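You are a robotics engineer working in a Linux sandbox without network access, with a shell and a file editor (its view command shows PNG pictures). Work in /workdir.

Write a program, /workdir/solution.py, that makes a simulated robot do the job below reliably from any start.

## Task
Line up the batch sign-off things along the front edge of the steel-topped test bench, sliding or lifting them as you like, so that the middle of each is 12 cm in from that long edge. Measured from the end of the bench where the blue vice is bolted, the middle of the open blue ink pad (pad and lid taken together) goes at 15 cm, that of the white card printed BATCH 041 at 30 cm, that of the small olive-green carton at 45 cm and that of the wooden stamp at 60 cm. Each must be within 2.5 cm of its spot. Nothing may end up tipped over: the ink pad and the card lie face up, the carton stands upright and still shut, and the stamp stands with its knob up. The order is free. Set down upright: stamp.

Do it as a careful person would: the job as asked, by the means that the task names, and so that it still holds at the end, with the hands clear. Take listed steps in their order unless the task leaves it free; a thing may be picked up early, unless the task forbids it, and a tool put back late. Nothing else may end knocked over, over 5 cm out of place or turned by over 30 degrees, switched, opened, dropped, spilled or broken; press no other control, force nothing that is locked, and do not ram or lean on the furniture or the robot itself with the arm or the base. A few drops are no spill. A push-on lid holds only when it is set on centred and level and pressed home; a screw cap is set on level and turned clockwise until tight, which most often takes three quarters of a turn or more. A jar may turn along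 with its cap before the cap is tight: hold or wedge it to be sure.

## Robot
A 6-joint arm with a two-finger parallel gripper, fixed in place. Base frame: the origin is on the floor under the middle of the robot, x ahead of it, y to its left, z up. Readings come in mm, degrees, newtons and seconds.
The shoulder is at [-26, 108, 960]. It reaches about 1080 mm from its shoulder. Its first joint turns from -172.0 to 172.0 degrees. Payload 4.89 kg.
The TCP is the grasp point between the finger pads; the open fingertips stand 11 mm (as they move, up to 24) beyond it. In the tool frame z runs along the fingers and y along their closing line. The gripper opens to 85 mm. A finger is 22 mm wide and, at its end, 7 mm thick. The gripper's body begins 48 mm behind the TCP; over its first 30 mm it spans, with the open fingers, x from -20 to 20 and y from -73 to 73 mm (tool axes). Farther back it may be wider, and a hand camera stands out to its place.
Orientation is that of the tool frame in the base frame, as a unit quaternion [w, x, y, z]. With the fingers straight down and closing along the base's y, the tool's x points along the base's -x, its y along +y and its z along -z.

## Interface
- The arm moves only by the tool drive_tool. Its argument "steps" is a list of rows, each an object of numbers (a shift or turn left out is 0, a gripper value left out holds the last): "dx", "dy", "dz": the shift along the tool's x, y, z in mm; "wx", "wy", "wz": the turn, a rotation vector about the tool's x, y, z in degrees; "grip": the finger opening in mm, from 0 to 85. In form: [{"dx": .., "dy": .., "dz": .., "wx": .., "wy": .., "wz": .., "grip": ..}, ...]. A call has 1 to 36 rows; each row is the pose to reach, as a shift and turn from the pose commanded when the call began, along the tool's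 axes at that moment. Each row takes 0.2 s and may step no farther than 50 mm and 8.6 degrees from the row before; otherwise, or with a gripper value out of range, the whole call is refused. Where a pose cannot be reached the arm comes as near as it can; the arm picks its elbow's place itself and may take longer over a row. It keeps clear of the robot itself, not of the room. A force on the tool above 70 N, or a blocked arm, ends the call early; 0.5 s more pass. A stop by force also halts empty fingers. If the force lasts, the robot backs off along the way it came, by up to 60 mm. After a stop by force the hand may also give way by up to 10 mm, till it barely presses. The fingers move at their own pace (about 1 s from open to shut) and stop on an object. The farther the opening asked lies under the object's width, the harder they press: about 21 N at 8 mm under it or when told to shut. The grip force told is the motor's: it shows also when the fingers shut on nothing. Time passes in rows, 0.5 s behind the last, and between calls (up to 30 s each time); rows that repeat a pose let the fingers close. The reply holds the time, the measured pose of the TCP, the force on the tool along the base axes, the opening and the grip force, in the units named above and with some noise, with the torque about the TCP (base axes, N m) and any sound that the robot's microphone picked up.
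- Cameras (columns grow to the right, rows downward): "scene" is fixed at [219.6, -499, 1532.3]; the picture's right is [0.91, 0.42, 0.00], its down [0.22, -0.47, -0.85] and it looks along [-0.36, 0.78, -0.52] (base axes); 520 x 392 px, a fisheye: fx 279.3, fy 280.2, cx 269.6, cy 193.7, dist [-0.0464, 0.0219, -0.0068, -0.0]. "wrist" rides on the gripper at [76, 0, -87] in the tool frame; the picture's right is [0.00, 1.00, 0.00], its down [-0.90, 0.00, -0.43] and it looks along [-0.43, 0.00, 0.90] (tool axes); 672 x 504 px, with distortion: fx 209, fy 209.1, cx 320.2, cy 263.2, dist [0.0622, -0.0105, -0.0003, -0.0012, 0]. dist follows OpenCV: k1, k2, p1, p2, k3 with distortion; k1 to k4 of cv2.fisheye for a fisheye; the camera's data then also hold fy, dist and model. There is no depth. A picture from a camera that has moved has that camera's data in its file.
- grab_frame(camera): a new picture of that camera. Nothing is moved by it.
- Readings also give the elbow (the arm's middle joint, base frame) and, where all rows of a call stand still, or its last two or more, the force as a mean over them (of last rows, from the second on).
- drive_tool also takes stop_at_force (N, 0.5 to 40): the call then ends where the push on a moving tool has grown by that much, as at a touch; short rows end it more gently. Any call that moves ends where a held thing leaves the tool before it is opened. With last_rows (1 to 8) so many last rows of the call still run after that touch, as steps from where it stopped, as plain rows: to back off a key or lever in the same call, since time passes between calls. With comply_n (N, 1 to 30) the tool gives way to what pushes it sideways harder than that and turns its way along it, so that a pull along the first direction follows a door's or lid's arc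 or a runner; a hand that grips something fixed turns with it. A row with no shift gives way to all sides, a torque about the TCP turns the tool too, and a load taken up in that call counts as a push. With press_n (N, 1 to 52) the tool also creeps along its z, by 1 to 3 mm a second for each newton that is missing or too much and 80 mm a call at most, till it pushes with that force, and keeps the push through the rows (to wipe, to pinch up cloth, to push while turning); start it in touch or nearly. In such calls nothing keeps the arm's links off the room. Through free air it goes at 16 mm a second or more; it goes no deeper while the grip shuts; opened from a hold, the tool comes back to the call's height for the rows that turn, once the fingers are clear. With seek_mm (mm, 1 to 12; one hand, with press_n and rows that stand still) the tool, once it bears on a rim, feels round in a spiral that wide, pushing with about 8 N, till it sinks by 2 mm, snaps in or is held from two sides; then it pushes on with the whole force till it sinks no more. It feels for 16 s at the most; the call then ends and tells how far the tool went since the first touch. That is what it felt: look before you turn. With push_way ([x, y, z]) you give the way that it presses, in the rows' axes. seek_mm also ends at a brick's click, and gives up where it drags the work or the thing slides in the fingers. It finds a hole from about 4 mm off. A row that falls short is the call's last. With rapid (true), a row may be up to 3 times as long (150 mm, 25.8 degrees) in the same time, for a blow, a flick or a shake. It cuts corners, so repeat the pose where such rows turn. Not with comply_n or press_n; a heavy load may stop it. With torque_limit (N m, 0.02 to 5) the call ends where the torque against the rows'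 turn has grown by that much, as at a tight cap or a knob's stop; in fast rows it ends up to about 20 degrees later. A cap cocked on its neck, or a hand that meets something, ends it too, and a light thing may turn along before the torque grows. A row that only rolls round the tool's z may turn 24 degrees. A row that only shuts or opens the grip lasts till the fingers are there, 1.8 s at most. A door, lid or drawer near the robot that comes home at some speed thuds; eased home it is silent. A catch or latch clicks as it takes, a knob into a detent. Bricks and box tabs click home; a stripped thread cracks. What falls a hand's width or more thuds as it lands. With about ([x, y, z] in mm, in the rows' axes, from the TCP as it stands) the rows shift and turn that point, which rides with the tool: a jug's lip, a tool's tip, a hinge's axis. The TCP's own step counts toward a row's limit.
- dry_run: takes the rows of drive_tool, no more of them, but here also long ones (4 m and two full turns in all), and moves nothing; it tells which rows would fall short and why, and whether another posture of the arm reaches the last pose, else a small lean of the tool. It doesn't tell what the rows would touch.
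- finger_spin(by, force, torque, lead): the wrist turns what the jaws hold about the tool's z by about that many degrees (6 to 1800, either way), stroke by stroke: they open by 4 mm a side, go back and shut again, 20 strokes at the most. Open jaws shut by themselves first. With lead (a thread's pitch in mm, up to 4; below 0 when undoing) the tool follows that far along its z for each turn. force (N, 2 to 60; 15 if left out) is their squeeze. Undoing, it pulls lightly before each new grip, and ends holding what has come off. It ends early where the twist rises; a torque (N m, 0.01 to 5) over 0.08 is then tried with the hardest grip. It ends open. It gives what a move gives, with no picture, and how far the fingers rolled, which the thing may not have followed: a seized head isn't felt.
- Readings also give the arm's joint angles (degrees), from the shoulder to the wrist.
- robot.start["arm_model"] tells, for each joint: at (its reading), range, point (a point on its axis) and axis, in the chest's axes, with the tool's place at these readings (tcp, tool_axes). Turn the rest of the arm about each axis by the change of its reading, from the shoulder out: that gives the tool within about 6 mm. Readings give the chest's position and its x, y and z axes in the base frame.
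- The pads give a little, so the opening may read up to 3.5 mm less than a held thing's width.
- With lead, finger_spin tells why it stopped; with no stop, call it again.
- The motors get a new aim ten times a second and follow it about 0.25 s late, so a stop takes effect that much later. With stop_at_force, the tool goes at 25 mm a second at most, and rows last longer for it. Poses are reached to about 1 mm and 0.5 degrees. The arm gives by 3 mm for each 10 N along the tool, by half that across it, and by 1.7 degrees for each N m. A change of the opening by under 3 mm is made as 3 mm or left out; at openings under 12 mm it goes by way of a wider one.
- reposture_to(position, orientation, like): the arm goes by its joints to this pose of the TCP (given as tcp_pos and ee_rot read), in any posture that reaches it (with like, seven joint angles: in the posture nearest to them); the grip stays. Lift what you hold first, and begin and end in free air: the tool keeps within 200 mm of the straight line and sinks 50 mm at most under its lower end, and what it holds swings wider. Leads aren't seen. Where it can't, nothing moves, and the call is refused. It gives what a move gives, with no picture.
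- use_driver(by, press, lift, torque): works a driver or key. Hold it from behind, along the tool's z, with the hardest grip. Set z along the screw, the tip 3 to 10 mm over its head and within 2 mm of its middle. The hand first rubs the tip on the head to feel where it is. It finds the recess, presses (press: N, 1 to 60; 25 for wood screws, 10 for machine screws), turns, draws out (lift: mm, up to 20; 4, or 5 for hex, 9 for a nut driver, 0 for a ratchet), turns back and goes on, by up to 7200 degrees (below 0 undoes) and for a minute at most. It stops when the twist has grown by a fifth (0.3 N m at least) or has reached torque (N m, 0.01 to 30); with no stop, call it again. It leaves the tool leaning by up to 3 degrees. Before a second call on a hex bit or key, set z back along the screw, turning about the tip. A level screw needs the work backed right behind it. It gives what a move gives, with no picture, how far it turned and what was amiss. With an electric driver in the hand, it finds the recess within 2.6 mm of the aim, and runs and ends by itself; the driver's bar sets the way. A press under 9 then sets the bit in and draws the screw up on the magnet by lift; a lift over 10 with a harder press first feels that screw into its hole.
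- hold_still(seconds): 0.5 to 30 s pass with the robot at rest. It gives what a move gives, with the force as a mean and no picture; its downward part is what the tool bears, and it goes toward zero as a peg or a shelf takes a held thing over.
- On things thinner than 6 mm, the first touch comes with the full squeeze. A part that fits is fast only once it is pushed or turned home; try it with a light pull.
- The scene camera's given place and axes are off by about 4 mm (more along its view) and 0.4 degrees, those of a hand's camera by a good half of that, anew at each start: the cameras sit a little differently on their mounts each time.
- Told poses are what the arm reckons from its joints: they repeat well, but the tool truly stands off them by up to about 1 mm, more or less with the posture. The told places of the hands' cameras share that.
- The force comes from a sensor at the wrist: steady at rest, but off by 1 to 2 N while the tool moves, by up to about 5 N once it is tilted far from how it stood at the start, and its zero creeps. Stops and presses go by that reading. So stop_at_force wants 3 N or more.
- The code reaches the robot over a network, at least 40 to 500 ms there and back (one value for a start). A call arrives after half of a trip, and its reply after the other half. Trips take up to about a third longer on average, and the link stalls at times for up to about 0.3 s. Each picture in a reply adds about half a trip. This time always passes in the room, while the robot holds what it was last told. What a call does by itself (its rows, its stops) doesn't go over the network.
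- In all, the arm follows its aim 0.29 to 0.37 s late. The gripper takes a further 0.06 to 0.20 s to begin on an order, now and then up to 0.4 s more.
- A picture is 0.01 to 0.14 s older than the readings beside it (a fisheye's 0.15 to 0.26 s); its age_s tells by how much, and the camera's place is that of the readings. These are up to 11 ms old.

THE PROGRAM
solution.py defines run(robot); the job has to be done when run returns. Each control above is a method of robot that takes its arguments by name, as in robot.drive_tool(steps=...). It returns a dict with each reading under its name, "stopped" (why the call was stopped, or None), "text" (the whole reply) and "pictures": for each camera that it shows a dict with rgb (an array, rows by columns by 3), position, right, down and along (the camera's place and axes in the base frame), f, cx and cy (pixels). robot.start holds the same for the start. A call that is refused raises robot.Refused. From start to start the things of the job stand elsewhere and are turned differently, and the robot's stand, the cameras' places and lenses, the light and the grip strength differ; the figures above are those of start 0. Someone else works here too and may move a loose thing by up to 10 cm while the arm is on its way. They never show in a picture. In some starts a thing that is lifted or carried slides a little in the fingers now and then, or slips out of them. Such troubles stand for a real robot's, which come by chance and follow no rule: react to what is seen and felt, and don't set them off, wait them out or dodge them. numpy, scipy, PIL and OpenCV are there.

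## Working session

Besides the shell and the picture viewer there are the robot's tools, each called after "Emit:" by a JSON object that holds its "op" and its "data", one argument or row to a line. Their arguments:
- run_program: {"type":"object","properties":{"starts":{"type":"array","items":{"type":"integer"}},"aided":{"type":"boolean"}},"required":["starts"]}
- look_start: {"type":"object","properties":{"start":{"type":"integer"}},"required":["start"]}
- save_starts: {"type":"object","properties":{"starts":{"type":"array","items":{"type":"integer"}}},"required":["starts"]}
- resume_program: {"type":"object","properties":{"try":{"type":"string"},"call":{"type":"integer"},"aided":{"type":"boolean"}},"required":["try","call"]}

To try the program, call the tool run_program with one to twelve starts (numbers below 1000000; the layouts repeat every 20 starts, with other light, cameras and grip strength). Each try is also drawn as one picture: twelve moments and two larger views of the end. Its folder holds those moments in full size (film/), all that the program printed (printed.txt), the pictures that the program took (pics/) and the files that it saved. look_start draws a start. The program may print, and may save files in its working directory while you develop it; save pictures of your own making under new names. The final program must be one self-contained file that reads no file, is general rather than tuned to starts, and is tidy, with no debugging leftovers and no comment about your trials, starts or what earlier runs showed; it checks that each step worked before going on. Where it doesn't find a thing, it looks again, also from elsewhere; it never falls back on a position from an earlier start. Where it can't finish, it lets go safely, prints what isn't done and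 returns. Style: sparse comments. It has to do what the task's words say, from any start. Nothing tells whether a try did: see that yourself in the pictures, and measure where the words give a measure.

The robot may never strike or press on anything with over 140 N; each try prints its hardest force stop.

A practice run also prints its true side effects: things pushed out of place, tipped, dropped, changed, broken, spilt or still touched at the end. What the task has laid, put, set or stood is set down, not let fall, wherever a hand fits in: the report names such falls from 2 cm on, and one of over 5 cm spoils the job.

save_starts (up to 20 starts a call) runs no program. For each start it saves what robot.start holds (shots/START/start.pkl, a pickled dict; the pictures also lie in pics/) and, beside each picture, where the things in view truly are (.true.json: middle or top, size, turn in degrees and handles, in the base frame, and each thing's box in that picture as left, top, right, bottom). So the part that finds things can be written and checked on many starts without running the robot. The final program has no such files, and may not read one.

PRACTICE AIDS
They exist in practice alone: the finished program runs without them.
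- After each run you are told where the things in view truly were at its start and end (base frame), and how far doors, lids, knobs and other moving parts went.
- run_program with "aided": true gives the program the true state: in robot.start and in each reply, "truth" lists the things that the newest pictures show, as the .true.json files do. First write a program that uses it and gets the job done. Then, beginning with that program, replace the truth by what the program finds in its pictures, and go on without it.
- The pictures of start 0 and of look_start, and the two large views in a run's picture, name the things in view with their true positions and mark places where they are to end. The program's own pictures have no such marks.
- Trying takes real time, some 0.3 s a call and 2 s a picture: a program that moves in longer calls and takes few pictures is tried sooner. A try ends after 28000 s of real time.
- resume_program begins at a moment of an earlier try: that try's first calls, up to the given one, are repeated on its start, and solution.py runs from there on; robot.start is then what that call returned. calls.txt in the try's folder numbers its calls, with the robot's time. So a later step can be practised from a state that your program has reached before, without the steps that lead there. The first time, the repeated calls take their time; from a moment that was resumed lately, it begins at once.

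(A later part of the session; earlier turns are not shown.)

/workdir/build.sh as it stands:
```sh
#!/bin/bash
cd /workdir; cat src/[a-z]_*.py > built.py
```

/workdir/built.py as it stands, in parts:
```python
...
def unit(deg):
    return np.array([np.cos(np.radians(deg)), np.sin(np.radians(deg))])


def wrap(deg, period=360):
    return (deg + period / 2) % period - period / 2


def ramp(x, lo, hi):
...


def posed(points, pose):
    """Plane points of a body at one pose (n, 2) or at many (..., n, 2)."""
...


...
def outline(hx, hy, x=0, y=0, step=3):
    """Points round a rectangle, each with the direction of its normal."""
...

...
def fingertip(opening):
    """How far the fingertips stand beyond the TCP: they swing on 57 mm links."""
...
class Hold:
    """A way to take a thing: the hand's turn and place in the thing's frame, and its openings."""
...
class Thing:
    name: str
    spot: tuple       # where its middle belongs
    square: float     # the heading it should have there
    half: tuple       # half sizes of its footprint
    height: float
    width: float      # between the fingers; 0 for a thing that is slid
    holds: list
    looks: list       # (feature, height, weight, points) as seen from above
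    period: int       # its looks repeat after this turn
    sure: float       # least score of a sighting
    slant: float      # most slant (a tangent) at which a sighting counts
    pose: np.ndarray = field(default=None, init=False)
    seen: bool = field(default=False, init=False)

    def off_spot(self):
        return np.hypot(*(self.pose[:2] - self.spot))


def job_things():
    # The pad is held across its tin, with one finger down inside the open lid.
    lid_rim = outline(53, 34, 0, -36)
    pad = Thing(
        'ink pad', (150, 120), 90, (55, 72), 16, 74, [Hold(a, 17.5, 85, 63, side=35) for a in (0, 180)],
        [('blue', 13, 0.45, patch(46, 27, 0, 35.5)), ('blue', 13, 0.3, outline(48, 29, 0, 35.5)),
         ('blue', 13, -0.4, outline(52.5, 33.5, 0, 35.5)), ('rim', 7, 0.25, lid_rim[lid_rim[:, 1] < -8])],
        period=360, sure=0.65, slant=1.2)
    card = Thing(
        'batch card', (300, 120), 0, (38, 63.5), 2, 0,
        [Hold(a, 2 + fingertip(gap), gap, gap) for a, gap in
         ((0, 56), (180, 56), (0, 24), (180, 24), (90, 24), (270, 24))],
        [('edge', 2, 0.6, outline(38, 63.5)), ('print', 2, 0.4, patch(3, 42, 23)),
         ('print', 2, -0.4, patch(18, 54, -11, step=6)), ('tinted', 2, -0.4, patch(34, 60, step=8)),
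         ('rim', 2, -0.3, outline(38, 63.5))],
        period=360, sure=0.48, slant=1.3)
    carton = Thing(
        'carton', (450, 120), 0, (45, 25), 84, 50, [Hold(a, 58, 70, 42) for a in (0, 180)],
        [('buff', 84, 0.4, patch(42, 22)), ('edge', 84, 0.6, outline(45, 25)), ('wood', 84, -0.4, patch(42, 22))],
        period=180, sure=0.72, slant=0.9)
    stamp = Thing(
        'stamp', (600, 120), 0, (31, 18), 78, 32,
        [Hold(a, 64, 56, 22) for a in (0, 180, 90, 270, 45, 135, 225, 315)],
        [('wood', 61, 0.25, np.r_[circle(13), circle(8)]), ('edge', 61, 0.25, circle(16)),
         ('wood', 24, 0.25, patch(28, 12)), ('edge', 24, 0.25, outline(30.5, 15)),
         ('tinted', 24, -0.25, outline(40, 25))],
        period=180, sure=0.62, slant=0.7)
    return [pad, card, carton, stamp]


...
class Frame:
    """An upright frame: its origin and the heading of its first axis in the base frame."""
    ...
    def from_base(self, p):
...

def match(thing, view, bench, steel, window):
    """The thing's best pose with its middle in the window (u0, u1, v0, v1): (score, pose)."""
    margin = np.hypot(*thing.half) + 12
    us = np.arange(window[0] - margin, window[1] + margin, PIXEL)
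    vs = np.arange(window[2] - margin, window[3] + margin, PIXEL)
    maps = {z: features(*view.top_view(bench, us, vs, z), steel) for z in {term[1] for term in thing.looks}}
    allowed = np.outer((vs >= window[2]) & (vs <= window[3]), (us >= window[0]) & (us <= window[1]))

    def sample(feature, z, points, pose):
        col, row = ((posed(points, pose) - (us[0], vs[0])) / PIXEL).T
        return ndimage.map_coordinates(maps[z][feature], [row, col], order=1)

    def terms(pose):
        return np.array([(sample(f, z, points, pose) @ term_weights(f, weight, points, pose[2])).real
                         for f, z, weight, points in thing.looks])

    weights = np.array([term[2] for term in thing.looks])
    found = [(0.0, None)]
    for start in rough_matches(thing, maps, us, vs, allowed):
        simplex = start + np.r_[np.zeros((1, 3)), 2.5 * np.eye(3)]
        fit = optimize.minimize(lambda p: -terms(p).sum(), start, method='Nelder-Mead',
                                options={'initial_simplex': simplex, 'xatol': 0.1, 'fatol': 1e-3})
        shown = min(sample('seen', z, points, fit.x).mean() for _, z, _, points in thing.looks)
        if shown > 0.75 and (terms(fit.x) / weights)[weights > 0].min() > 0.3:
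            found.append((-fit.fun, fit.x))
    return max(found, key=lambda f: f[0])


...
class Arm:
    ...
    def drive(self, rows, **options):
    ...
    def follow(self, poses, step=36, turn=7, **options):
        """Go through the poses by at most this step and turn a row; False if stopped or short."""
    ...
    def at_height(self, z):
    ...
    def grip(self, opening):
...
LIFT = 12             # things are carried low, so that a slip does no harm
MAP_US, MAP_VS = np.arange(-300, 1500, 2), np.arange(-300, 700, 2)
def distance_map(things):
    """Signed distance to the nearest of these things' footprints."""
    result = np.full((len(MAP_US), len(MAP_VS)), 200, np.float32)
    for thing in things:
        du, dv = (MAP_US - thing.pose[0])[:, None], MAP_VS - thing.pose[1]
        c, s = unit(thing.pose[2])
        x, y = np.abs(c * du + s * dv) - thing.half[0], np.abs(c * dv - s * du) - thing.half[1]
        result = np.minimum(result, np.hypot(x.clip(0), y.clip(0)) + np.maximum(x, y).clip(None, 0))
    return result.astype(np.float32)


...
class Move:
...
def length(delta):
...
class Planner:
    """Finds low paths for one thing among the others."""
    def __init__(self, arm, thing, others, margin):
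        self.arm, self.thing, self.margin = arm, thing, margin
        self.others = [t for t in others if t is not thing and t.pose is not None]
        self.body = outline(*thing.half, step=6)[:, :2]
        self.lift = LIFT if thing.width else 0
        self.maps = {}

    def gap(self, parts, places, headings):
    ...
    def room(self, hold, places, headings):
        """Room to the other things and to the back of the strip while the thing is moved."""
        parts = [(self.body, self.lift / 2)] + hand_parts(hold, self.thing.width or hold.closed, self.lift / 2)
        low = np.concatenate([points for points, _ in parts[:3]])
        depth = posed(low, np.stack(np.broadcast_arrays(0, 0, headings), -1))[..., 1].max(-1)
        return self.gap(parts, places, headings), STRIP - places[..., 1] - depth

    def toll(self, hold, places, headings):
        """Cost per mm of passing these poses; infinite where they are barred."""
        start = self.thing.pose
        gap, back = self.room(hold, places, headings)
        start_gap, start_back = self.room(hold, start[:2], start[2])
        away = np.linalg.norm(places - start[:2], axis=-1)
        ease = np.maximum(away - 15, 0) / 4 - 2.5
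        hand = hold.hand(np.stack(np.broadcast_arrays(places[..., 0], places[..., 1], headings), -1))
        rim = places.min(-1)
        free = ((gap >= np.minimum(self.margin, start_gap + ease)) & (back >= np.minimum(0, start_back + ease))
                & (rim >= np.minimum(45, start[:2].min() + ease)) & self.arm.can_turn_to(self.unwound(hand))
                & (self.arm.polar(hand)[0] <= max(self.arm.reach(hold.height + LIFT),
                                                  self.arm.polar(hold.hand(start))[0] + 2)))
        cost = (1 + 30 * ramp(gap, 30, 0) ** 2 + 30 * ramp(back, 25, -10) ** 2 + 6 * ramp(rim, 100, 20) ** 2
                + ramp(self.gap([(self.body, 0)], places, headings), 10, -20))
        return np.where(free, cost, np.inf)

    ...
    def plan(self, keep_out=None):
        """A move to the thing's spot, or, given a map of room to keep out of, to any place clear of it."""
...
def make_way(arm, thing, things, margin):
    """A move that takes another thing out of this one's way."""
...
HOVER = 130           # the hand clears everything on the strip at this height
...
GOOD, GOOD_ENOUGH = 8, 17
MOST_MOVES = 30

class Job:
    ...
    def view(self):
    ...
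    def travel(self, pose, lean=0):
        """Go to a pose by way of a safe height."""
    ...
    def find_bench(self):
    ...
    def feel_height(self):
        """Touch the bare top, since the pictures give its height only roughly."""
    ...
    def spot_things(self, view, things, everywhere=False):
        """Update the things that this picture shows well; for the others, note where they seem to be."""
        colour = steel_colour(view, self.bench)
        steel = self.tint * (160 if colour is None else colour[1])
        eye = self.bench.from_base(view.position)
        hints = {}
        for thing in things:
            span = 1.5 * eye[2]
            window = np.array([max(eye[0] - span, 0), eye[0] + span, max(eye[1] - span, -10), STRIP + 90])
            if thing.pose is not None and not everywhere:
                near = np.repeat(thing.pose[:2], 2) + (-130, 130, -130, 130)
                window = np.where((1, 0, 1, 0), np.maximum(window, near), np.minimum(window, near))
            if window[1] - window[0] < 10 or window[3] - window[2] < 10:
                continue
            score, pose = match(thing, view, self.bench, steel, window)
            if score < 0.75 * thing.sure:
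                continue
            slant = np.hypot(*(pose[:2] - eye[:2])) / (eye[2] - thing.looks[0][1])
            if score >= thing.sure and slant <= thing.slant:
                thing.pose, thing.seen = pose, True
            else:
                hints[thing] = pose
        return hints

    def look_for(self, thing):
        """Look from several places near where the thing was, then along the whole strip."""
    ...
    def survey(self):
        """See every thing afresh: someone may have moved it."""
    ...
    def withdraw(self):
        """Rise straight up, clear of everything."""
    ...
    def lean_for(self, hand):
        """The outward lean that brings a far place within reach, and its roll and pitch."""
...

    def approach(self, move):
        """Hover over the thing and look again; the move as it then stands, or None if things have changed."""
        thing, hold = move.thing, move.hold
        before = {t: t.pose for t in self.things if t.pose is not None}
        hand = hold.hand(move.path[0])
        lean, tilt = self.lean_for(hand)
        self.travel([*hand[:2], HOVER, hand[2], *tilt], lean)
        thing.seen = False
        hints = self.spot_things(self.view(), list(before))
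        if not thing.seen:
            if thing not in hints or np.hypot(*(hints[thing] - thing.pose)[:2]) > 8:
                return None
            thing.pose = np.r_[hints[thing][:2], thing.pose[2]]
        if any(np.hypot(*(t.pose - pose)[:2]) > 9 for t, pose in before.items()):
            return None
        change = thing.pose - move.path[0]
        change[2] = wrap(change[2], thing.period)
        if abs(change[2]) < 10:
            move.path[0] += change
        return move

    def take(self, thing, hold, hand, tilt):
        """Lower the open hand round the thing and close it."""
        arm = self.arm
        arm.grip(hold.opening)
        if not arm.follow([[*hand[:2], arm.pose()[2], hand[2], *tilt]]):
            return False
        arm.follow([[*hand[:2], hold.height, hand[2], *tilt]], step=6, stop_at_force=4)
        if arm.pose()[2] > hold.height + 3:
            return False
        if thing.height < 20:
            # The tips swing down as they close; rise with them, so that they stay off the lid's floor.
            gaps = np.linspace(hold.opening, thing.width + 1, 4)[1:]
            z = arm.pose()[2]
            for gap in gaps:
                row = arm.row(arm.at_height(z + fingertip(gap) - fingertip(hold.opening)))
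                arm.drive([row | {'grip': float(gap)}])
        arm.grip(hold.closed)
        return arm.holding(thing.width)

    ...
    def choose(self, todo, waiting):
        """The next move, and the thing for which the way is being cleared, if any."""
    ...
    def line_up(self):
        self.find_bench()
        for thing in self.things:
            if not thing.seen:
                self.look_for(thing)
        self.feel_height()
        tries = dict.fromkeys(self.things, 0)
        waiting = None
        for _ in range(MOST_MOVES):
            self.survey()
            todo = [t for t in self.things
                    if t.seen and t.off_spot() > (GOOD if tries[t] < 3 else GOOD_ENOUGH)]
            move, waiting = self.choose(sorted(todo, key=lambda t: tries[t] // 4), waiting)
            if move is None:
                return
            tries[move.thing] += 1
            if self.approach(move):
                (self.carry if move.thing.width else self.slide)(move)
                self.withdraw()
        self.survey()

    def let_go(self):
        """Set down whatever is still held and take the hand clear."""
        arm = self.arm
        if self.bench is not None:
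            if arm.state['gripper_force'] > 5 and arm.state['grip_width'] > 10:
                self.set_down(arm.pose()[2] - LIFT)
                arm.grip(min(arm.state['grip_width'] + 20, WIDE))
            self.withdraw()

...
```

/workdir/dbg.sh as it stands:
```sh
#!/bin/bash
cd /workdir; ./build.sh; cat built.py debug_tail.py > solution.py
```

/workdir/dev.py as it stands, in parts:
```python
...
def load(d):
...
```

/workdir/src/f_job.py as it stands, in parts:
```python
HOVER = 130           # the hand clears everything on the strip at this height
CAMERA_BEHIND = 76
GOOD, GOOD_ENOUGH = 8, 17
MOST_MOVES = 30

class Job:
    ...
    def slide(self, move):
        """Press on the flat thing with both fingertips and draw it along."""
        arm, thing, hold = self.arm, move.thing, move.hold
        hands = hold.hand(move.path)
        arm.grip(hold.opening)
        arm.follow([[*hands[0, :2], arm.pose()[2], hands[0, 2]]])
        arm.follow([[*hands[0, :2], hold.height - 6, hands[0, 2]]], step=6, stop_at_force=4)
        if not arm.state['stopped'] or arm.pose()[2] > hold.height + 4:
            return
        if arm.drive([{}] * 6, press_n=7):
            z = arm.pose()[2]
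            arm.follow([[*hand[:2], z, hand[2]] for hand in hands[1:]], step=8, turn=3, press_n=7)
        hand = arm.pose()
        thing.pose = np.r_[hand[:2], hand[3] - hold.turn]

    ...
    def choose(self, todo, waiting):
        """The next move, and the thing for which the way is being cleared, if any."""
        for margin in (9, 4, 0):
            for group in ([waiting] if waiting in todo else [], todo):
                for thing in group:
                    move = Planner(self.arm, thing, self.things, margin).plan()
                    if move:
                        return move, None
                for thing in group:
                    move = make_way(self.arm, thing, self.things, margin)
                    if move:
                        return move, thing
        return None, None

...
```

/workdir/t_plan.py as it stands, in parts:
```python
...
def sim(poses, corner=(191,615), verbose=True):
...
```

Emit:
{"op": "run_program", "data": {
  "starts": [1,10,9],
  "aided": true
}}

```text
start 1: the program ran to its end; ended at 697 s after 348 calls; force stops 0; side effects: none; picture: runs/010_start1/film.png
truly, at the start (base frame, mm): ink pad middle [756.0, 262.0, 828.0], turned -110.0 degrees; front of the test bench top [884.0, 106.0, 820.0], turned -135.0 degrees; batch card middle [588.0, 470.0, 821.0], turned -115.0 degrees; small carton middle [672.0, 375.0, 861.0], turned -105.0 degrees; rubber stamp middle [817.0, 84.0, 859.0], turned -95.0 degrees; small carton flap middle [672.0, 375.0, 904.0], turned to -0.0 degrees (shut 0.0, open 100.0)
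truly, at the end (base frame, mm): ink pad middle [756.0, 262.0, 828.0], turned -110.0 degrees; front of the test bench top [884.0, 106.0, 820.0], turned -135.0 degrees; batch card middle [588.0, 470.0, 821.0], turned -115.0 degrees; small carton middle [672.0, 375.0, 861.0], turned -105.0 degrees; rubber stamp middle [957.0, -16.0, 859.0], turned -108.0 degrees; tally zero button middle [1156.0, 188.0, 880.0], slid to -0.0 (shut 0.0, open 4.0); capped sample valve middle [1020.0, 293.0, 862.0], turned -135.0 degrees; gauge lifting knob middle [1244.0, 128.0, 1030.0], slid to -0.0 (shut 0.0, open 40.0); sample valve middle [1085.0, 290.0, 862.0], turned -135.0 degrees; capped sample valve middle [986.0, 327.0, 862.0], turned -135.0 degrees; sample valve middle [1051.0, 324.0, 862.0], turned -135.0 degrees; marker pen middle [1302.0, 16.0, 829.0], turned 35.0 degrees; capped sample valve middle [952.0, 361.0, 862.0], turned -135.0 degrees; sample valve middle [1017.0, 358.0, 862.0], turned -135.0 degrees; marker cap middle [1331.0, -26.0, 830.0], turned 35.0 degrees; sample valve middle [983.0, 392.0, 862.0], turned -135.0 degrees
truly, parts that move: small carton flap turns from 0 (shut) to 100 (open) degrees: -0 at the start, -0 to -0 on the way, -0 at the end; vice crank turns from 0 (shut) to 2520 (open) degrees: 0 at the start, 0 to 0 on the way, 0 at the end; bench scale tare button slides from 0 (shut) to 2 (open) mm: -0 at the start, -0 to -0 on the way, -0 at the end; vice jaw slides from 0 (shut) to 28 (open) mm: 0 at the start, 0 to 0 on the way, 0 at the end; tally button slides from 0 (shut) to 4 (open) mm: -0 at the start, -0 to -0 on the way, -0 at the end; tally zero button slides from 0 (shut) to 4 (open) mm: -0 at the start, -0 to -0 on the way, -0 at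 the end; gauge lifting knob slides from 0 (shut) to 40 (open) mm: -0 at the start, -0 to -0 on the way, -0 at the end
Not done: the ink pad is 497 mm from its spot.
Not done: the batch card is 99 mm from its spot.
Not done: the carton is 76 mm from its spot.
Not done: the stamp is 381 mm from its spot.

start 10: the program ran to its end; ended at 732 s after 351 calls; force stops 0; side effects: none; picture: runs/010_start10/film.png
truly, at the start (base frame, mm): ink pad middle [848.0, 275.0, 828.0], turned -110.0 degrees; front of the test bench top [919.0, 142.0, 820.0], turned -135.0 degrees; batch card middle [609.0, 535.0, 821.0], turned -115.0 degrees; small carton middle [707.0, 410.0, 861.0], turned -105.0 degrees; rubber stamp middle [814.0, 130.0, 859.0], turned -95.0 degrees; small carton flap middle [707.0, 411.0, 904.0], turned to -0.0 degrees (shut 0.0, open 100.0)
truly, at the end (base frame, mm): ink pad middle [848.0, 275.0, 828.0], turned -110.0 degrees; front of the test bench top [919.0, 142.0, 820.0], turned -135.0 degrees; batch card middle [609.0, 535.0, 821.0], turned -115.0 degrees; small carton middle [707.0, 410.0, 861.0], turned -105.0 degrees; rubber stamp middle [835.0, 121.0, 859.0], turned -106.0 degrees; small carton flap middle [707.0, 411.0, 904.0], turned to -0.0 degrees (shut 0.0, open 100.0); sample valve middle [1086.0, 359.0, 862.0], turned -135.0 degrees; tally button middle [1172.0, 242.0, 880.0], slid to -0.0 (shut 0.0, open 4.0); tally zero button middle [1191.0, 223.0, 880.0], slid to -0.0 (shut 0.0, open 4.0); pass tray middle [901.0, 477.0, 840.0], turned -135.0 degrees
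truly, parts that move: small carton flap turns from 0 (shut) to 100 (open) degrees: -0 at the start, -0 to -0 on the way, -0 at the end; vice crank turns from 0 (shut) to 2520 (open) degrees: 0 at the start, 0 to 0 on the way, 0 at the end; bench scale tare button slides from 0 (shut) to 2 (open) mm: -0 at the start, -0 to -0 on the way, -0 at the end; vice jaw slides from 0 (shut) to 28 (open) mm: 0 at the start, 0 to 0 on the way, 0 at the end; tally button slides from 0 (shut) to 4 (open) mm: -0 at the start, -0 to -0 on the way, -0 at the end; tally zero button slides from 0 (shut) to 4 (open) mm: -0 at the start, -0 to -0 on the way, -0 at the end; gauge lifting knob slides from 0 (shut) to 40 (open) mm: -0 at the start, -0 to -0 on the way, -0 at the end; top bench drawer slides from 0 (shut) to 380 (open) mm: 0 at the start, 0 to 0 on the way, 0 at the end
Not done: the ink pad is 555 mm from its spot.
Not done: the batch card is 87 mm from its spot.
Not done: the carton is 78 mm from its spot.
Not done: the stamp is 208 mm from its spot.

start 9: the program ran to its end; ended at 727 s after 350 calls; force stops 0; side effects: none; picture: runs/010_start9/film.png
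truly, at the start (base frame, mm): ink pad middle [792.0, 269.0, 828.0], turned -110.0 degrees; front of the test bench top [919.0, 141.0, 820.0], turned -135.0 degrees; batch card middle [593.0, 550.0, 821.0], turned -115.0 degrees; small carton middle [707.0, 410.0, 861.0], turned -105.0 degrees; rubber stamp middle [873.0, 156.0, 859.0], turned -95.0 degrees; vice crank middle [520.0, 788.0, 914.0], turned to 0.0 degrees (shut 0.0, open 2520.0)
truly, at the end (base frame, mm): ink pad middle [792.0, 269.0, 828.0], turned -110.0 degrees; front of the test bench top [919.0, 141.0, 820.0], turned -135.0 degrees; batch card middle [593.0, 550.0, 821.0], turned -115.0 degrees; small carton middle [707.0, 410.0, 861.0], turned -105.0 degrees; rubber stamp middle [833.0, 119.0, 859.0], turned -105.0 degrees; small carton flap middle [707.0, 411.0, 904.0], turned to -0.0 degrees (shut 0.0, open 100.0); capped sample valve middle [1021.0, 362.0, 862.0], turned -135.0 degrees; tally button middle [1172.0, 242.0, 880.0], slid to -0.0 (shut 0.0, open 4.0); tally zero button middle [1191.0, 223.0, 880.0], slid to -0.0 (shut 0.0, open 4.0); pass tray middle [902.0, 477.0, 840.0], turned -135.0 degrees
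truly, parts that move: vice crank turns from 0 (shut) to 2520 (open) degrees: 0 at the start, 0 to 0 on the way, 0 at the end; small carton flap turns from 0 (shut) to 100 (open) degrees: -0 at the start, -0 to -0 on the way, -0 at the end; bench scale tare button slides from 0 (shut) to 2 (open) mm: -0 at the start, -0 to -0 on the way, -0 at the end; vice jaw slides from 0 (shut) to 28 (open) mm: 0 at the start, 0 to 0 on the way, 0 at the end; tally button slides from 0 (shut) to 4 (open) mm: -0 at the start, -0 to -0 on the way, -0 at the end; tally zero button slides from 0 (shut) to 4 (open) mm: -0 at the start, -0 to -0 on the way, -0 at the end; top bench drawer slides from 0 (shut) to 380 (open) mm: 0 at the start, 0 to 0 on the way, 0 at the end; gauge lifting knob slides from 0 (shut) to 40 (open) mm: -0 at the start, -0 to -0 on the way, -0 at the end
Not done: the ink pad is 519 mm from its spot.
Not done: the batch card is 75 mm from its spot.
Not done: the carton is 77 mm from its spot.
Not done: the stamp is 209 mm from its spot.
```

```bash
cd /workdir && for s in 1 10 9; do echo == $s $(grep -c take runs/010_start$s/dbg.txt); grep -E 'left|False' runs/010_start$s/dbg.txt | cut -c1-140; grep set_down runs/010_start$s/dbg.txt | awk '{printf "%s/%s ", $5,$6}'; echo;  grep TRUE runs/010_start$s/dbg.txt | awk '$(NF-1)+0>2 {printf "%s ", $(NF-1)}'; echo; done
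```

```text
== 1 24
 39   85.7     stop: stopped in row 6: the held thing left the too [913.0, 16.3, 896.1] [-0.2, -0.7, 0.2] 21.8
304  610.9     stop: stopped in row 12: the held thing left the to [846.7, 62.0, 894.7] [-0.7, -0.1, 0.4] 21.5
0.3/31.1 7.1/30.7 0.3/31.1 -0.4/30.7 0.1/31.1 13.8/30.3 0.2/31.1 11.4/30.3 0.1/31.1 3.6/30.7 0.2/31.1 -0.3/30.7 0.3/31.1 -0.6/30.7 11.9/30.3 -0.1/30.7 1.0/31.1 0.0/30.7 0.2/31.1 0.1/30.7 0.0/30.7 0.5/31.1 
4. 4. 10. 6. 3. 3. 16. 5. 3. 
== 10 24
2.3/31.3 0.6/30.4 0.2/31.3 0.0/30.4 -0.2/31.3 -0.1/30.4 0.0/31.3 0.0/30.4 0.0/31.3 0.1/30.4 -0.3/31.3 0.0/30.4 0.0/31.3 11.7/30.4 13.6/30.4 8.6/30.7 0.1/31.3 -0.1/30.4 -0.4/31.3 0.2/30.4 -0.2/31.3 12.0/29.6 12.1/30.4 0.2/30.7 
3. 15. 3. 5. 5. 8. 16. 4. 
== 9 24
 68  148.6     stop: stopped in row 11: the held thing left the to [864.5, 102.5, 894.2] [0.6, -0.1, -0.8] 20.8
0.0/31.2 0.1/30.8 0.2/31.2 0.6/30.4 0.0/30.4 -0.3/31.2 0.1/30.4 0.2/31.2 -0.1/30.4 0.0/31.2 0.3/30.4 -0.2/31.2 -7.6/29.6 -0.2/31.2 -0.1/30.4 -0.3/31.2 0.2/30.4 0.1/31.2 0.6/30.0 -0.1/31.2 1.4/30.8 0.1/31.2 0.1/30.4 
4. 3. 3. 4. 4. 3. 
```

```bash
cd /workdir && python3 - <<'E'
import re
def sub(f, a, b):
    s=open(f).read(); assert s.count(a)==1, (f,a,s.count(a)); open(f,'w').write(s.replace(a,b))
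sub('src/b_things.py','side=35','side=34')
sub('src/b_things.py','Hold(a, 58, 70, 42)','Hold(a, 65, 70, 42)')
# planner: flat things are obstacles unless there is no other way
sub('src/e_plan.py','''        self.lift = LIFT if thing.width else 0
''','''        self.lift = LIFT if thing.width else 0
        self.belly = 0 if margin else self.lift / 2    # only as a last resort does it pass over the card
''')
sub('src/e_plan.py','parts = [(self.body, self.lift / 2)] + hand_parts','parts = [(self.body, self.belly)] + hand_parts')
sub('src/e_plan.py','''        cost = (1 + 30 * ramp(gap, 30, 0) ** 2 + 30 * ramp(back, 25, -10) ** 2 + 6 * ramp(rim, 100, 20) ** 2
                + ramp(self.gap([(self.body, 0)], places, headings), 10, -20))
''','''        cost = 1 + 30 * ramp(gap, 30, 0) ** 2 + 30 * ramp(back, 25, -10) ** 2 + 6 * ramp(rim, 100, 20) ** 2
''')
sub('src/c_vision.py','''def match(thing, view, bench, steel, window):
    """The thing's best pose with its middle in the window (u0, u1, v0, v1): (score, pose)."""''','''def match(thing, view, bench, steel, window, taller=()):
    """The thing's best (score, pose) with its middle in the window (u0, u1, v0, v1), not under a taller thing."""''')
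sub('src/c_vision.py','''(us <= window[1]))
''','''(us <= window[1]))
    for other in taller:
        allowed &= other.distance(us, vs[:, None]) > 0
''')
sub('src/b_things.py','''        return np.hypot(*(self.pose[:2] - self.spot))
''','''        return np.hypot(*(self.pose[:2] - self.spot))

    def distance(self, u, v):
        """Signed distance from its footprint."""
        du, dv = u - self.pose[0], v - self.pose[1]
        c, s = unit(self.pose[2])
        x, y = np.abs(c * du + s * dv) - self.half[0], np.abs(c * dv - s * du) - self.half[1]
        return np.hypot(x.clip(0), y.clip(0)) + np.maximum(x, y).clip(None, 0)
''')
sub('src/e_plan.py','''        du, dv = (MAP_US - thing.pose[0])[:, None], MAP_VS - thing.pose[1]
        c, s = unit(thing.pose[2])
        x, y = np.abs(c * du + s * dv) - thing.half[0], np.abs(c * dv - s * du) - thing.half[1]
        result = np.minimum(result, np.hypot(x.clip(0), y.clip(0)) + np.maximum(x, y).clip(None, 0))
''','''        result = np.minimum(result, thing.distance(MAP_US[:, None], MAP_VS))
''')
sub('src/f_job.py','''            score, pose = match(thing, view, self.bench, steel, window)
''','''            taller = [t for t in self.things if t.seen and t.height > thing.height]
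            score, pose = match(thing, view, self.bench, steel, window, taller)
''')
s=open('src/f_job.py').read()
a=s.index('    def approach(self, move):'); b=s.index('    def take(self')
s=s[:a]+'''    def approach(self, move):
        """Come to just over the thing, looking on the way; False if things no longer stand as planned."""
        arm, thing = self.arm, move.thing
        before = {t: t.pose for t in self.things if t.pose is not None}
        hand = move.hold.hand(move.path[0])
        lean, tilt = self.lean_for(hand)
        hover = [*hand[:2], HOVER, hand[2], *tilt]

        def change():
            return np.r_[thing.pose[:2] - move.path[0, :2], wrap(thing.pose[2] - move.path[0, 2], thing.period)]

        def as_planned():
            return (thing.seen and length(change()) < 12
                    and all(np.hypot(*(t.pose - pose)[:2]) < 12 for t, pose in before.items()))

        self.travel(hover, lean)
        thing.seen = False
        self.spot_things(self.view(), list(before))
        if as_planned() and thing.width:
            arm.follow([arm.at_height(max(thing.height + 24, 65))], step=6, stop_at_force=4)
            thing.seen = False
            self.spot_things(self.view(), [thing])
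        if not thing.seen:
            self.look_for(thing)
            if as_planned():
                self.travel(hover, lean)
        if not as_planned():
            return False
        move.path[0] += change()
        return True

'''+s[b:]
a=s.index('        tries = dict.fromkeys'); b=s.index('    def let_go')
s=s[:a]+'''        self.survey()
        waiting = None
        for _ in range(MOST_MOVES):
            todo = [t for t in self.things if t.seen and t.off_spot() > (GOOD if t.tries < 3 else GOOD_ENOUGH)]
            move, waiting = self.choose(sorted(todo, key=lambda t: t.tries // 4), waiting)
            if move is None:
                break
            if self.approach(move):
                move.thing.tries += 1
                (self.carry if move.thing.width else self.slide)(move)
                self.withdraw()
                self.survey()
        self.withdraw()

'''+s[b:]
s=s.replace('MOST_MOVES = 30','MOST_MOVES = 40')
open('src/f_job.py','w').write(s)
sub('src/b_things.py','''    seen: bool = field(default=False, init=False)
''','''    seen: bool = field(default=False, init=False)
    tries: int = field(default=0, init=False)
''')
E
./build.sh
cat > exp_tail.py <<'E'

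def line_up(self):
    self.find_bench()
    for thing in self.things:
        if not thing.seen:
            self.look_for(thing)
    self.feel_height()
    card = self.things[1]; arm = self.arm
    for step, press, gap in ((8,7,56),(4,7,56),(8,14,56),(8,4,56),(8,7,24),(14,7,56),(8,25,56)):
      for goal in ((280,100,0),(300,200,20)):
        card.seen = False
        self.look_for(card)
        hold = Hold(0, 2 + fingertip(gap), gap, gap)
        move = Move(card, hold, np.array([card.pose, goal], float))
        if self.approach(move):
            hands = hold.hand(move.path)
            arm.grip(hold.opening)
            arm.follow([[*hands[0, :2], arm.pose()[2], hands[0, 2]]])
            arm.follow([[*hands[0, :2], hold.height - 6, hands[0, 2]]], step=6, stop_at_force=4)
            arm.drive([{}] * 6, press_n=press)
            z = arm.pose()[2]
            arm.follow([[*hand[:2], z, hand[2]] for hand in hands[1:]], step=step, turn=step*3/8, press_n=press)
            end = arm.pose().round(1); f = arm.state['wrist_force']
            self.withdraw()
            card.seen = False; card.pose = np.array(goal, float); self.look_for(card)
            open('exp.txt','a').write(f'{step} {press} {gap} {goal} hand {end[:4]} {f} card {(card.pose-goal).round()}\n')
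Job.line_up = line_up
E
cat built.py exp_tail.py debug_tail.py > solution.py
```

```text
(no output)
```

Emit:
{"op": "run_program", "data": {
  "starts": [0],
  "aided": true
}}

```text
start 0: the program ran to its end; ended at 466 s after 198 calls; force stops 0; side effects: none; picture: runs/011_start0/film.png
truly, at the start (base frame, mm): ink pad middle [756.0, 262.0, 828.0], turned -110.0 degrees; front of the test bench top [884.0, 106.0, 820.0], turned -135.0 degrees; batch card middle [563.0, 535.0, 821.0], turned -115.0 degrees; small carton middle [667.0, 410.0, 861.0], turned -105.0 degrees; rubber stamp middle [795.0, 91.0, 859.0], turned -95.0 degrees; small carton flap middle [668.0, 411.0, 904.0], turned to -0.0 degrees (shut 0.0, open 100.0); vice crank middle [484.0, 753.0, 914.0], turned to 0.0 degrees (shut 0.0, open 2520.0)
truly, at the end (base frame, mm): ink pad middle [756.0, 262.0, 828.0], turned -110.0 degrees; front of the test bench top [884.0, 106.0, 820.0], turned -135.0 degrees; batch card middle [542.0, 539.0, 821.0], turned -115.0 degrees; small carton middle [667.0, 410.0, 861.0], turned -105.0 degrees; rubber stamp middle [795.0, 91.0, 859.0], turned -95.0 degrees; bench scale tare button middle [689.0, 632.0, 839.0], slid to -0.0 (shut 0.0, open 2.0); small carton flap middle [668.0, 411.0, 904.0], turned to -0.0 degrees (shut 0.0, open 100.0); vice crank middle [484.0, 753.0, 914.0], turned to 0.0 degrees (shut 0.0, open 2520.0); rejected valve middle [751.0, 557.0, 831.0], turned -40.0 degrees; rejected valve middle [764.0, 530.0, 831.0], turned -37.0 degrees; reject tray middle [774.0, 534.0, 840.0], turned -135.0 degrees; bench scale middle [710.0, 732.0, 829.0], turned -45.0 degrees; vice jaw middle [573.0,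 842.0, 874.0], slid to 0.0 (shut 0.0, open 28.0); weighing bowl middle [870.0, 644.0, 848.0], turned -135.0 degrees; passed valve middle [844.0, 469.0, 831.0], turned -53.0 degrees; passed valve middle [863.0, 448.0, 831.0], turned -47.0 degrees
truly, parts that move: small carton flap turns from 0 (shut) to 100 (open) degrees: -0 at the start, -0 to -0 on the way, -0 at the end; vice crank turns from 0 (shut) to 2520 (open) degrees: 0 at the start, 0 to 0 on the way, 0 at the end; bench scale tare button slides from 0 (shut) to 2 (open) mm: -0 at the start, -0 to -0 on the way, -0 at the end; vice jaw slides from 0 (shut) to 28 (open) mm: 0 at the start, 0 to 0 on the way, 0 at the end; tally button slides from 0 (shut) to 4 (open) mm: -0 at the start, -0 to -0 on the way, -0 at the end; tally zero button slides from 0 (shut) to 4 (open) mm: -0 at the start, -0 to -0 on the way, -0 at the end; top bench drawer slides from 0 (shut) to 380 (open) mm: 0 at the start, 0 to 0 on the way, 0 at the end
Not done: the ink pad is 498 mm from its spot.
Not done: the batch card is 77 mm from its spot.
Not done: the carton is 80 mm from its spot.
Not done: the stamp is 204 mm from its spot.
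```

```bash
cd /workdir && cat runs/011_start0/exp.txt
```

```text
8 7 56 (280, 100, 0) hand [2.806e+02 9.940e+01 2.290e+01 1.000e-01] [1.8, 0.3, 7.3] card [ 2. 18.  4.]
8 7 56 (300, 200, 20) hand [300.3 199.   23.   19.9] [-2.3, -0.6, 6.0] card [ -0. -15.  -2.]
4 7 56 (280, 100, 0) hand [ 2.800e+02  1.005e+02  2.280e+01 -2.000e-01] [0.8, -0.2, 7.7] card [-1. 10.  1.]
4 7 56 (300, 200, 20) hand [300.4 199.9  22.9  19.8] [-2.2, -0.3, 6.0] card [  0. -11.  -1.]
8 14 56 (280, 100, 0) hand [2.805e+02 1.018e+02 2.200e+01 2.000e-01] [2.5, 2.3, 14.3] card [-1.  7.  2.]
8 14 56 (300, 200, 20) hand [299.8 198.5  22.4  20.2] [-3.0, -0.8, 14.6] card [ -0. -10.  -1.]
8 4 56 (280, 100, 0) hand [279.8  99.5  23.2  -0. ] [-0.5, 1.0, 4.0] card [ 2. 18.  5.]
8 4 56 (300, 200, 20) hand [300.8 200.4  23.   19.8] [-1.2, 0.2, 3.8] card [ -1. -19.  -4.]
8 7 24 (280, 100, 0) hand [2.80e+02 9.98e+01 2.74e+01 1.00e-01] [1.4, 0.7, 6.5] card [ 0. 14.  4.]
8 7 24 (300, 200, 20) hand [300.5 200.2  27.4  19.9] [-1.6, -0.2, 6.4] card [  0. -14.  -2.]
14 7 56 (280, 100, 0) hand [2.80e+02 9.94e+01 2.29e+01 1.00e-01] [1.0, 1.6, 6.9] card [ 1. 16.  4.]
14 7 56 (300, 200, 20) hand [300.5 199.3  22.9  19.4] [-1.5, -0.9, 7.4] card [  0. -20.  -3.]
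8 25 56 (280, 100, 0) hand [280.6 104.1  20.5  -0. ] [5.1, 3.2, 25.0] card [-2.  3.  0.]
8 25 56 (300, 200, 20) hand [300.  199.3  21.5  19.8] [-5.5, -2.0, 25.5] card [-2. -3. -0.]
```

```bash
cd /workdir && python3 - <<'E'
def sub(f, a, b):
    s=open(f).read(); assert s.count(a)==1, (f,a,s.count(a)); open(f,'w').write(s.replace(a,b))
sub('src/f_job.py','''        if arm.drive([{}] * 6, press_n=7):''','''        if arm.drive([{}] * 8, press_n=PRESS):''')
sub('src/f_job.py','step=8, turn=3, press_n=7)','step=4, turn=2, press_n=PRESS)')
sub('src/f_job.py','''CAMERA_BEHIND = 76
''','''CAMERA_BEHIND = 76
PRESS = 14            # newtons on the card while it is slid
''')
E
./dbg.sh; cat > t_plan2.py <<'E'
import json, glob, sys
from multiprocessing import Pool
from t_plan import *
names = [('ink pad', 180), ('batch card', 90), ('small carton', 90), ('rubber stamp', 0)]
C={0:(191,615),1:(191,615),4:(191,615),8:(191,615),19:(191,615),2:(191,686),14:(191,686),3:(262,686),13:(262,686),16:(262,686),5:(262,615),6:(226,651),7:(226,651),9:(226,651),10:(226,651),11:(297,651),12:(226,580),17:(226,580),15:(156,650),18:(226,721)}
def layout(n):
    T={}
    for f in glob.glob(f'shots/{n}/pics/*.true.json'):
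        t=json.load(open(f))
        for x in (t if isinstance(t,list) else t.get('things',t)): T[x['name']]=x
    fr=Frame(np.r_[C[n],820.],-45)
    return [np.r_[fr.from_base(T[k]['centre'])[:2], wrap(T[k]['yaw']+a+45)] for k,a in names]
def one(a):
    n,seed=a
    try: P=layout(n)
    except KeyError as e: return n,seed,None,['missing '+str(e)]
    if seed:
        rng=np.random.default_rng(seed*100+n); th=job_things()
        for _ in range(200):
            Q=[p.copy() for p in P]; i=rng.integers(4) if seed%2 else 0
            Q[i]+=np.r_[rng.uniform(40,100)*unit(rng.uniform(0,360)),rng.uniform(-12,12)]
            for t,p in zip(th,Q): t.pose=p
            o=posed(outline(*th[i].half)[:,:2],Q[i])
            if o[:,1].max()<298 and Q[i][1]>25 and all(t.distance(*o.T).min()>3 and th[i].distance(*t.pose[:2])>0 for t in th if t is not th[i]): P=Q; break
    return n,seed,np.round(P).astype(int).tolist(),sim(P,C[n],False)
if __name__=='__main__':
    import collections
    with Pool() as p: R=p.map(one,[(n,s) for s in range(int(sys.argv[1]),int(sys.argv[2])) for n in range(20)])
    for r in R:
        if (r[1]==0) or len(r[3])>6 or r[3][-1] in('STUCK','LOOP'): print(*r[:3],' '.join(x.split()[-1] for x in r[3]))
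    print(collections.Counter(len(r[3]) for r in R))
E
nproc; time OMP_NUM_THREADS=1 python3 t_plan2.py 0 9
```

```text
2
0 0 [[649, 150, 115], [320, 206, 20], [482, 192, 30], [798, 57, -50]] pad card carton stamp
1 0 [[649, 150, 115], [383, 178, 20], [510, 170, 30], [818, 67, -50]] card carton card* pad card stamp
2 0 [[649, 150, 115], [321, 216, 20], [479, 218, 30], [804, 23, -50]] pad card carton stamp
3 0 [[649, 150, 115], [309, 204, 20], [509, 170, 30], [724, 20, -50]] pad card carton stamp
4 0 [[691, 145, 115], [356, 160, 20], [510, 170, 30], [836, 95, -50]] card carton card* carton* pad carton card stamp
5 0 [[649, 150, 115], [308, 225, 20], [443, 210, 30], [786, 74, -50]] pad card carton stamp
6 0 [[664, 70, 115], [375, 135, 20], [506, 73, 30], [870, 20, -50]] card carton card* pad card stamp
7 0 [[651, 150, 115], [367, 131, 20], [511, 170, 30], [872, 32, -50]] card carton card* pad card stamp
8 0 [[649, 150, 115], [359, 185, 20], [488, 181, 30], [804, 125, -50]] card carton card* pad card stamp
9 0 [[670, 130, 115], [331, 188, 20], [511, 170, 30], [808, 107, -50]] pad card carton stamp
10 0 [[706, 174, 115], [353, 189, 20], [511, 170, 30], [784, 47, -50]] card carton stamp stamp* carton* card* pad card carton stamp
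11 0 [[689, 100, 115], [374, 97, 20], [511, 86, 30], [835, 26, -50]] card carton card* carton* pad card carton stamp
12 0 [[650, 151, 115], [388, 115, 20], [510, 170, 30], [864, 66, -50]] card carton card* pad card stamp
13 0 [[649, 150, 115], [337, 211, 20], [481, 221, 30], [785, 64, -50]] pad card carton stamp
14 0 [[650, 149, 115], [336, 228, 20], [511, 170, 30], [784, 110, -50]] pad card carton stamp
15 0 [[649, 150, 115], [334, 246, 20], [457, 221, 30], [809, 109, -50]] pad card carton stamp
16 0 [[649, 150, 115], [333, 177, 20], [509, 170, 30], [839, 71, -50]] card carton card* pad card stamp
17 0 [[651, 150, 115], [385, 152, 20], [495, 216, 30], [713, 21, -50]] card carton card* pad card stamp
18 0 [[655, 170, 115], [318, 240, 20], [489, 182, 30], [799, 75, -50]] pad card carton stamp
19 0 [[675, 180, 115], [324, 190, 20], [510, 170, 30], [824, 86, -50]] pad card carton stamp
4 1 [[691, 145, 115], [356, 160, 20], [527, 250, 21], [836, 95, -50]] card carton card* carton* pad carton card stamp
8 1 [[707, 203, 111], [359, 185, 20], [488, 181, 30], [804, 125, -50]] card carton stamp stamp* card* pad card stamp
9 1 [[670, 130, 115], [331, 188, 20], [511, 79, 26], [808, 107, -50]] card carton card* carton* pad card carton stamp
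10 1 [[706, 174, 115], [353, 189, 20], [494, 101, 30], [784, 47, -50]] card carton stamp stamp* carton* card* pad card carton stamp
11 1 [[689, 100, 115], [324, 95, 24], [511, 86, 30], [835, 26, -50]] card carton card* carton* pad card carton stamp
17 1 [[611, 120, 112], [385, 152, 20], [495, 216, 30], [713, 21, -50]] card carton card* carton* pad card carton stamp
11 2 [[641, 147, 108], [374, 97, 20], [511, 86, 30], [835, 26, -50]] card carton card* carton* pad carton card stamp
4 3 [[691, 145, 115], [356, 160, 20], [523, 119, 22], [836, 95, -50]] card carton card* carton* pad carton card stamp
16 3 [[691, 140, 115], [333, 177, 20], [509, 170, 30], [839, 71, -50]] card carton card* carton* pad card carton stamp
4 4 [[650, 152, 105], [356, 160, 20], [510, 170, 30], [836, 95, -50]] card carton card* carton* pad carton card stamp
11 4 [[727, 73, 127], [374, 97, 20], [511, 86, 30], [835, 26, -50]] card carton card* carton* pad card carton stamp
16 4 [[702, 204, 122], [333, 177, 20], [509, 170, 30], [839, 71, -50]] card carton stamp stamp* carton* stamp* carton* card* pad card carton stamp LOOP
17 4 [[603, 107, 105], [385, 152, 20], [495, 216, 30], [713, 21, -50]] card carton card* carton* pad card carton stamp
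4 5 [[691, 145, 115], [356, 160, 20], [510, 170, 30], [801, 72, -45]] card carton card* carton* pad card carton stamp
10 5 [[706, 174, 115], [353, 189, 20], [551, 172, 22], [784, 47, -50]] card carton stamp stamp* carton* card* pad card carton stamp
11 5 [[689, 100, 115], [374, 97, 20], [511, 86, 30], [825, 92, -41]] card carton card* carton* pad card carton stamp
16 5 [[727, 162, 114], [333, 177, 20], [509, 170, 30], [839, 71, -50]] card carton stamp stamp* card* pad card stamp
6 6 [[718, 108, 104], [375, 135, 20], [506, 73, 30], [870, 20, -50]] card carton card* carton* pad card carton stamp
11 6 [[647, 111, 119], [374, 97, 20], [511, 86, 30], [835, 26, -50]] card carton card* carton* pad card carton stamp
16 6 [[692, 102, 114], [333, 177, 20], [509, 170, 30], [839, 71, -50]] card carton card* carton* pad card carton stamp
4 7 [[691, 145, 115], [356, 160, 20], [473, 86, 38], [836, 95, -50]] card carton card* carton* pad carton card stamp
10 7 [[706, 174, 115], [350, 143, 15], [511, 170, 30], [784, 47, -50]] card carton stamp stamp* carton* card* pad card carton stamp
11 7 [[689, 100, 115], [374, 97, 20], [543, 126, 28], [835, 26, -50]] card carton card* carton* pad card carton stamp
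17 7 [[684, 208, 120], [385, 152, 20], [495, 216, 30], [713, 21, -50]] card carton stamp stamp* card* pad card stamp
6 8 [[693, 131, 116], [375, 135, 20], [506, 73, 30], [870, 20, -50]] card carton card* carton* pad card carton stamp
11 8 [[645, 88, 114], [374, 97, 20], [511, 86, 30], [835, 26, -50]] card carton card* carton* pad card carton stamp
12 8 [[693, 132, 121], [388, 115, 20], [510, 170, 30], [864, 66, -50]] card carton card* carton* pad carton card stamp
Counter({4: 77, 6: 72, 8: 25, 10: 4, 13: 1, 5: 1})
real	2m59.460s
user	5m15.998s
sys	0m35.406s
```

```bash
cd /workdir && python3 - <<'E'
s=open('src/f_job.py').read()
a=s.index('        for margin in (9, 4, 0):'); b=s.index('        return None, None')
s=s[:a]+'''        for margin in (9, 4, 0):
            for thing in sorted(todo, key=lambda t: (t.tries // 4, t is not waiting)):
                move = (Planner(self.arm, thing, self.things, margin).plan()
                        or make_way(self.arm, thing, self.things, margin))
                if move:
                    return move, (None if move.thing is thing else thing)
'''+s[b:]
s=s.replace("self.choose(sorted(todo, key=lambda t: t.tries // 4), waiting)","self.choose(todo, waiting)")
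open('src/f_job.py','w').write(s)
E
./dbg.sh; sed -i 's/if (r\[1\]==0) or len(r\[3\])>6/if len(r[3])>6/' t_plan2.py; time OMP_NUM_THREADS=1 python3 t_plan2.py 0 13
```

```text
Counter({5: 136, 4: 106, 6: 18})
real	2m30.183s
user	4m24.342s
sys	0m33.190s
```

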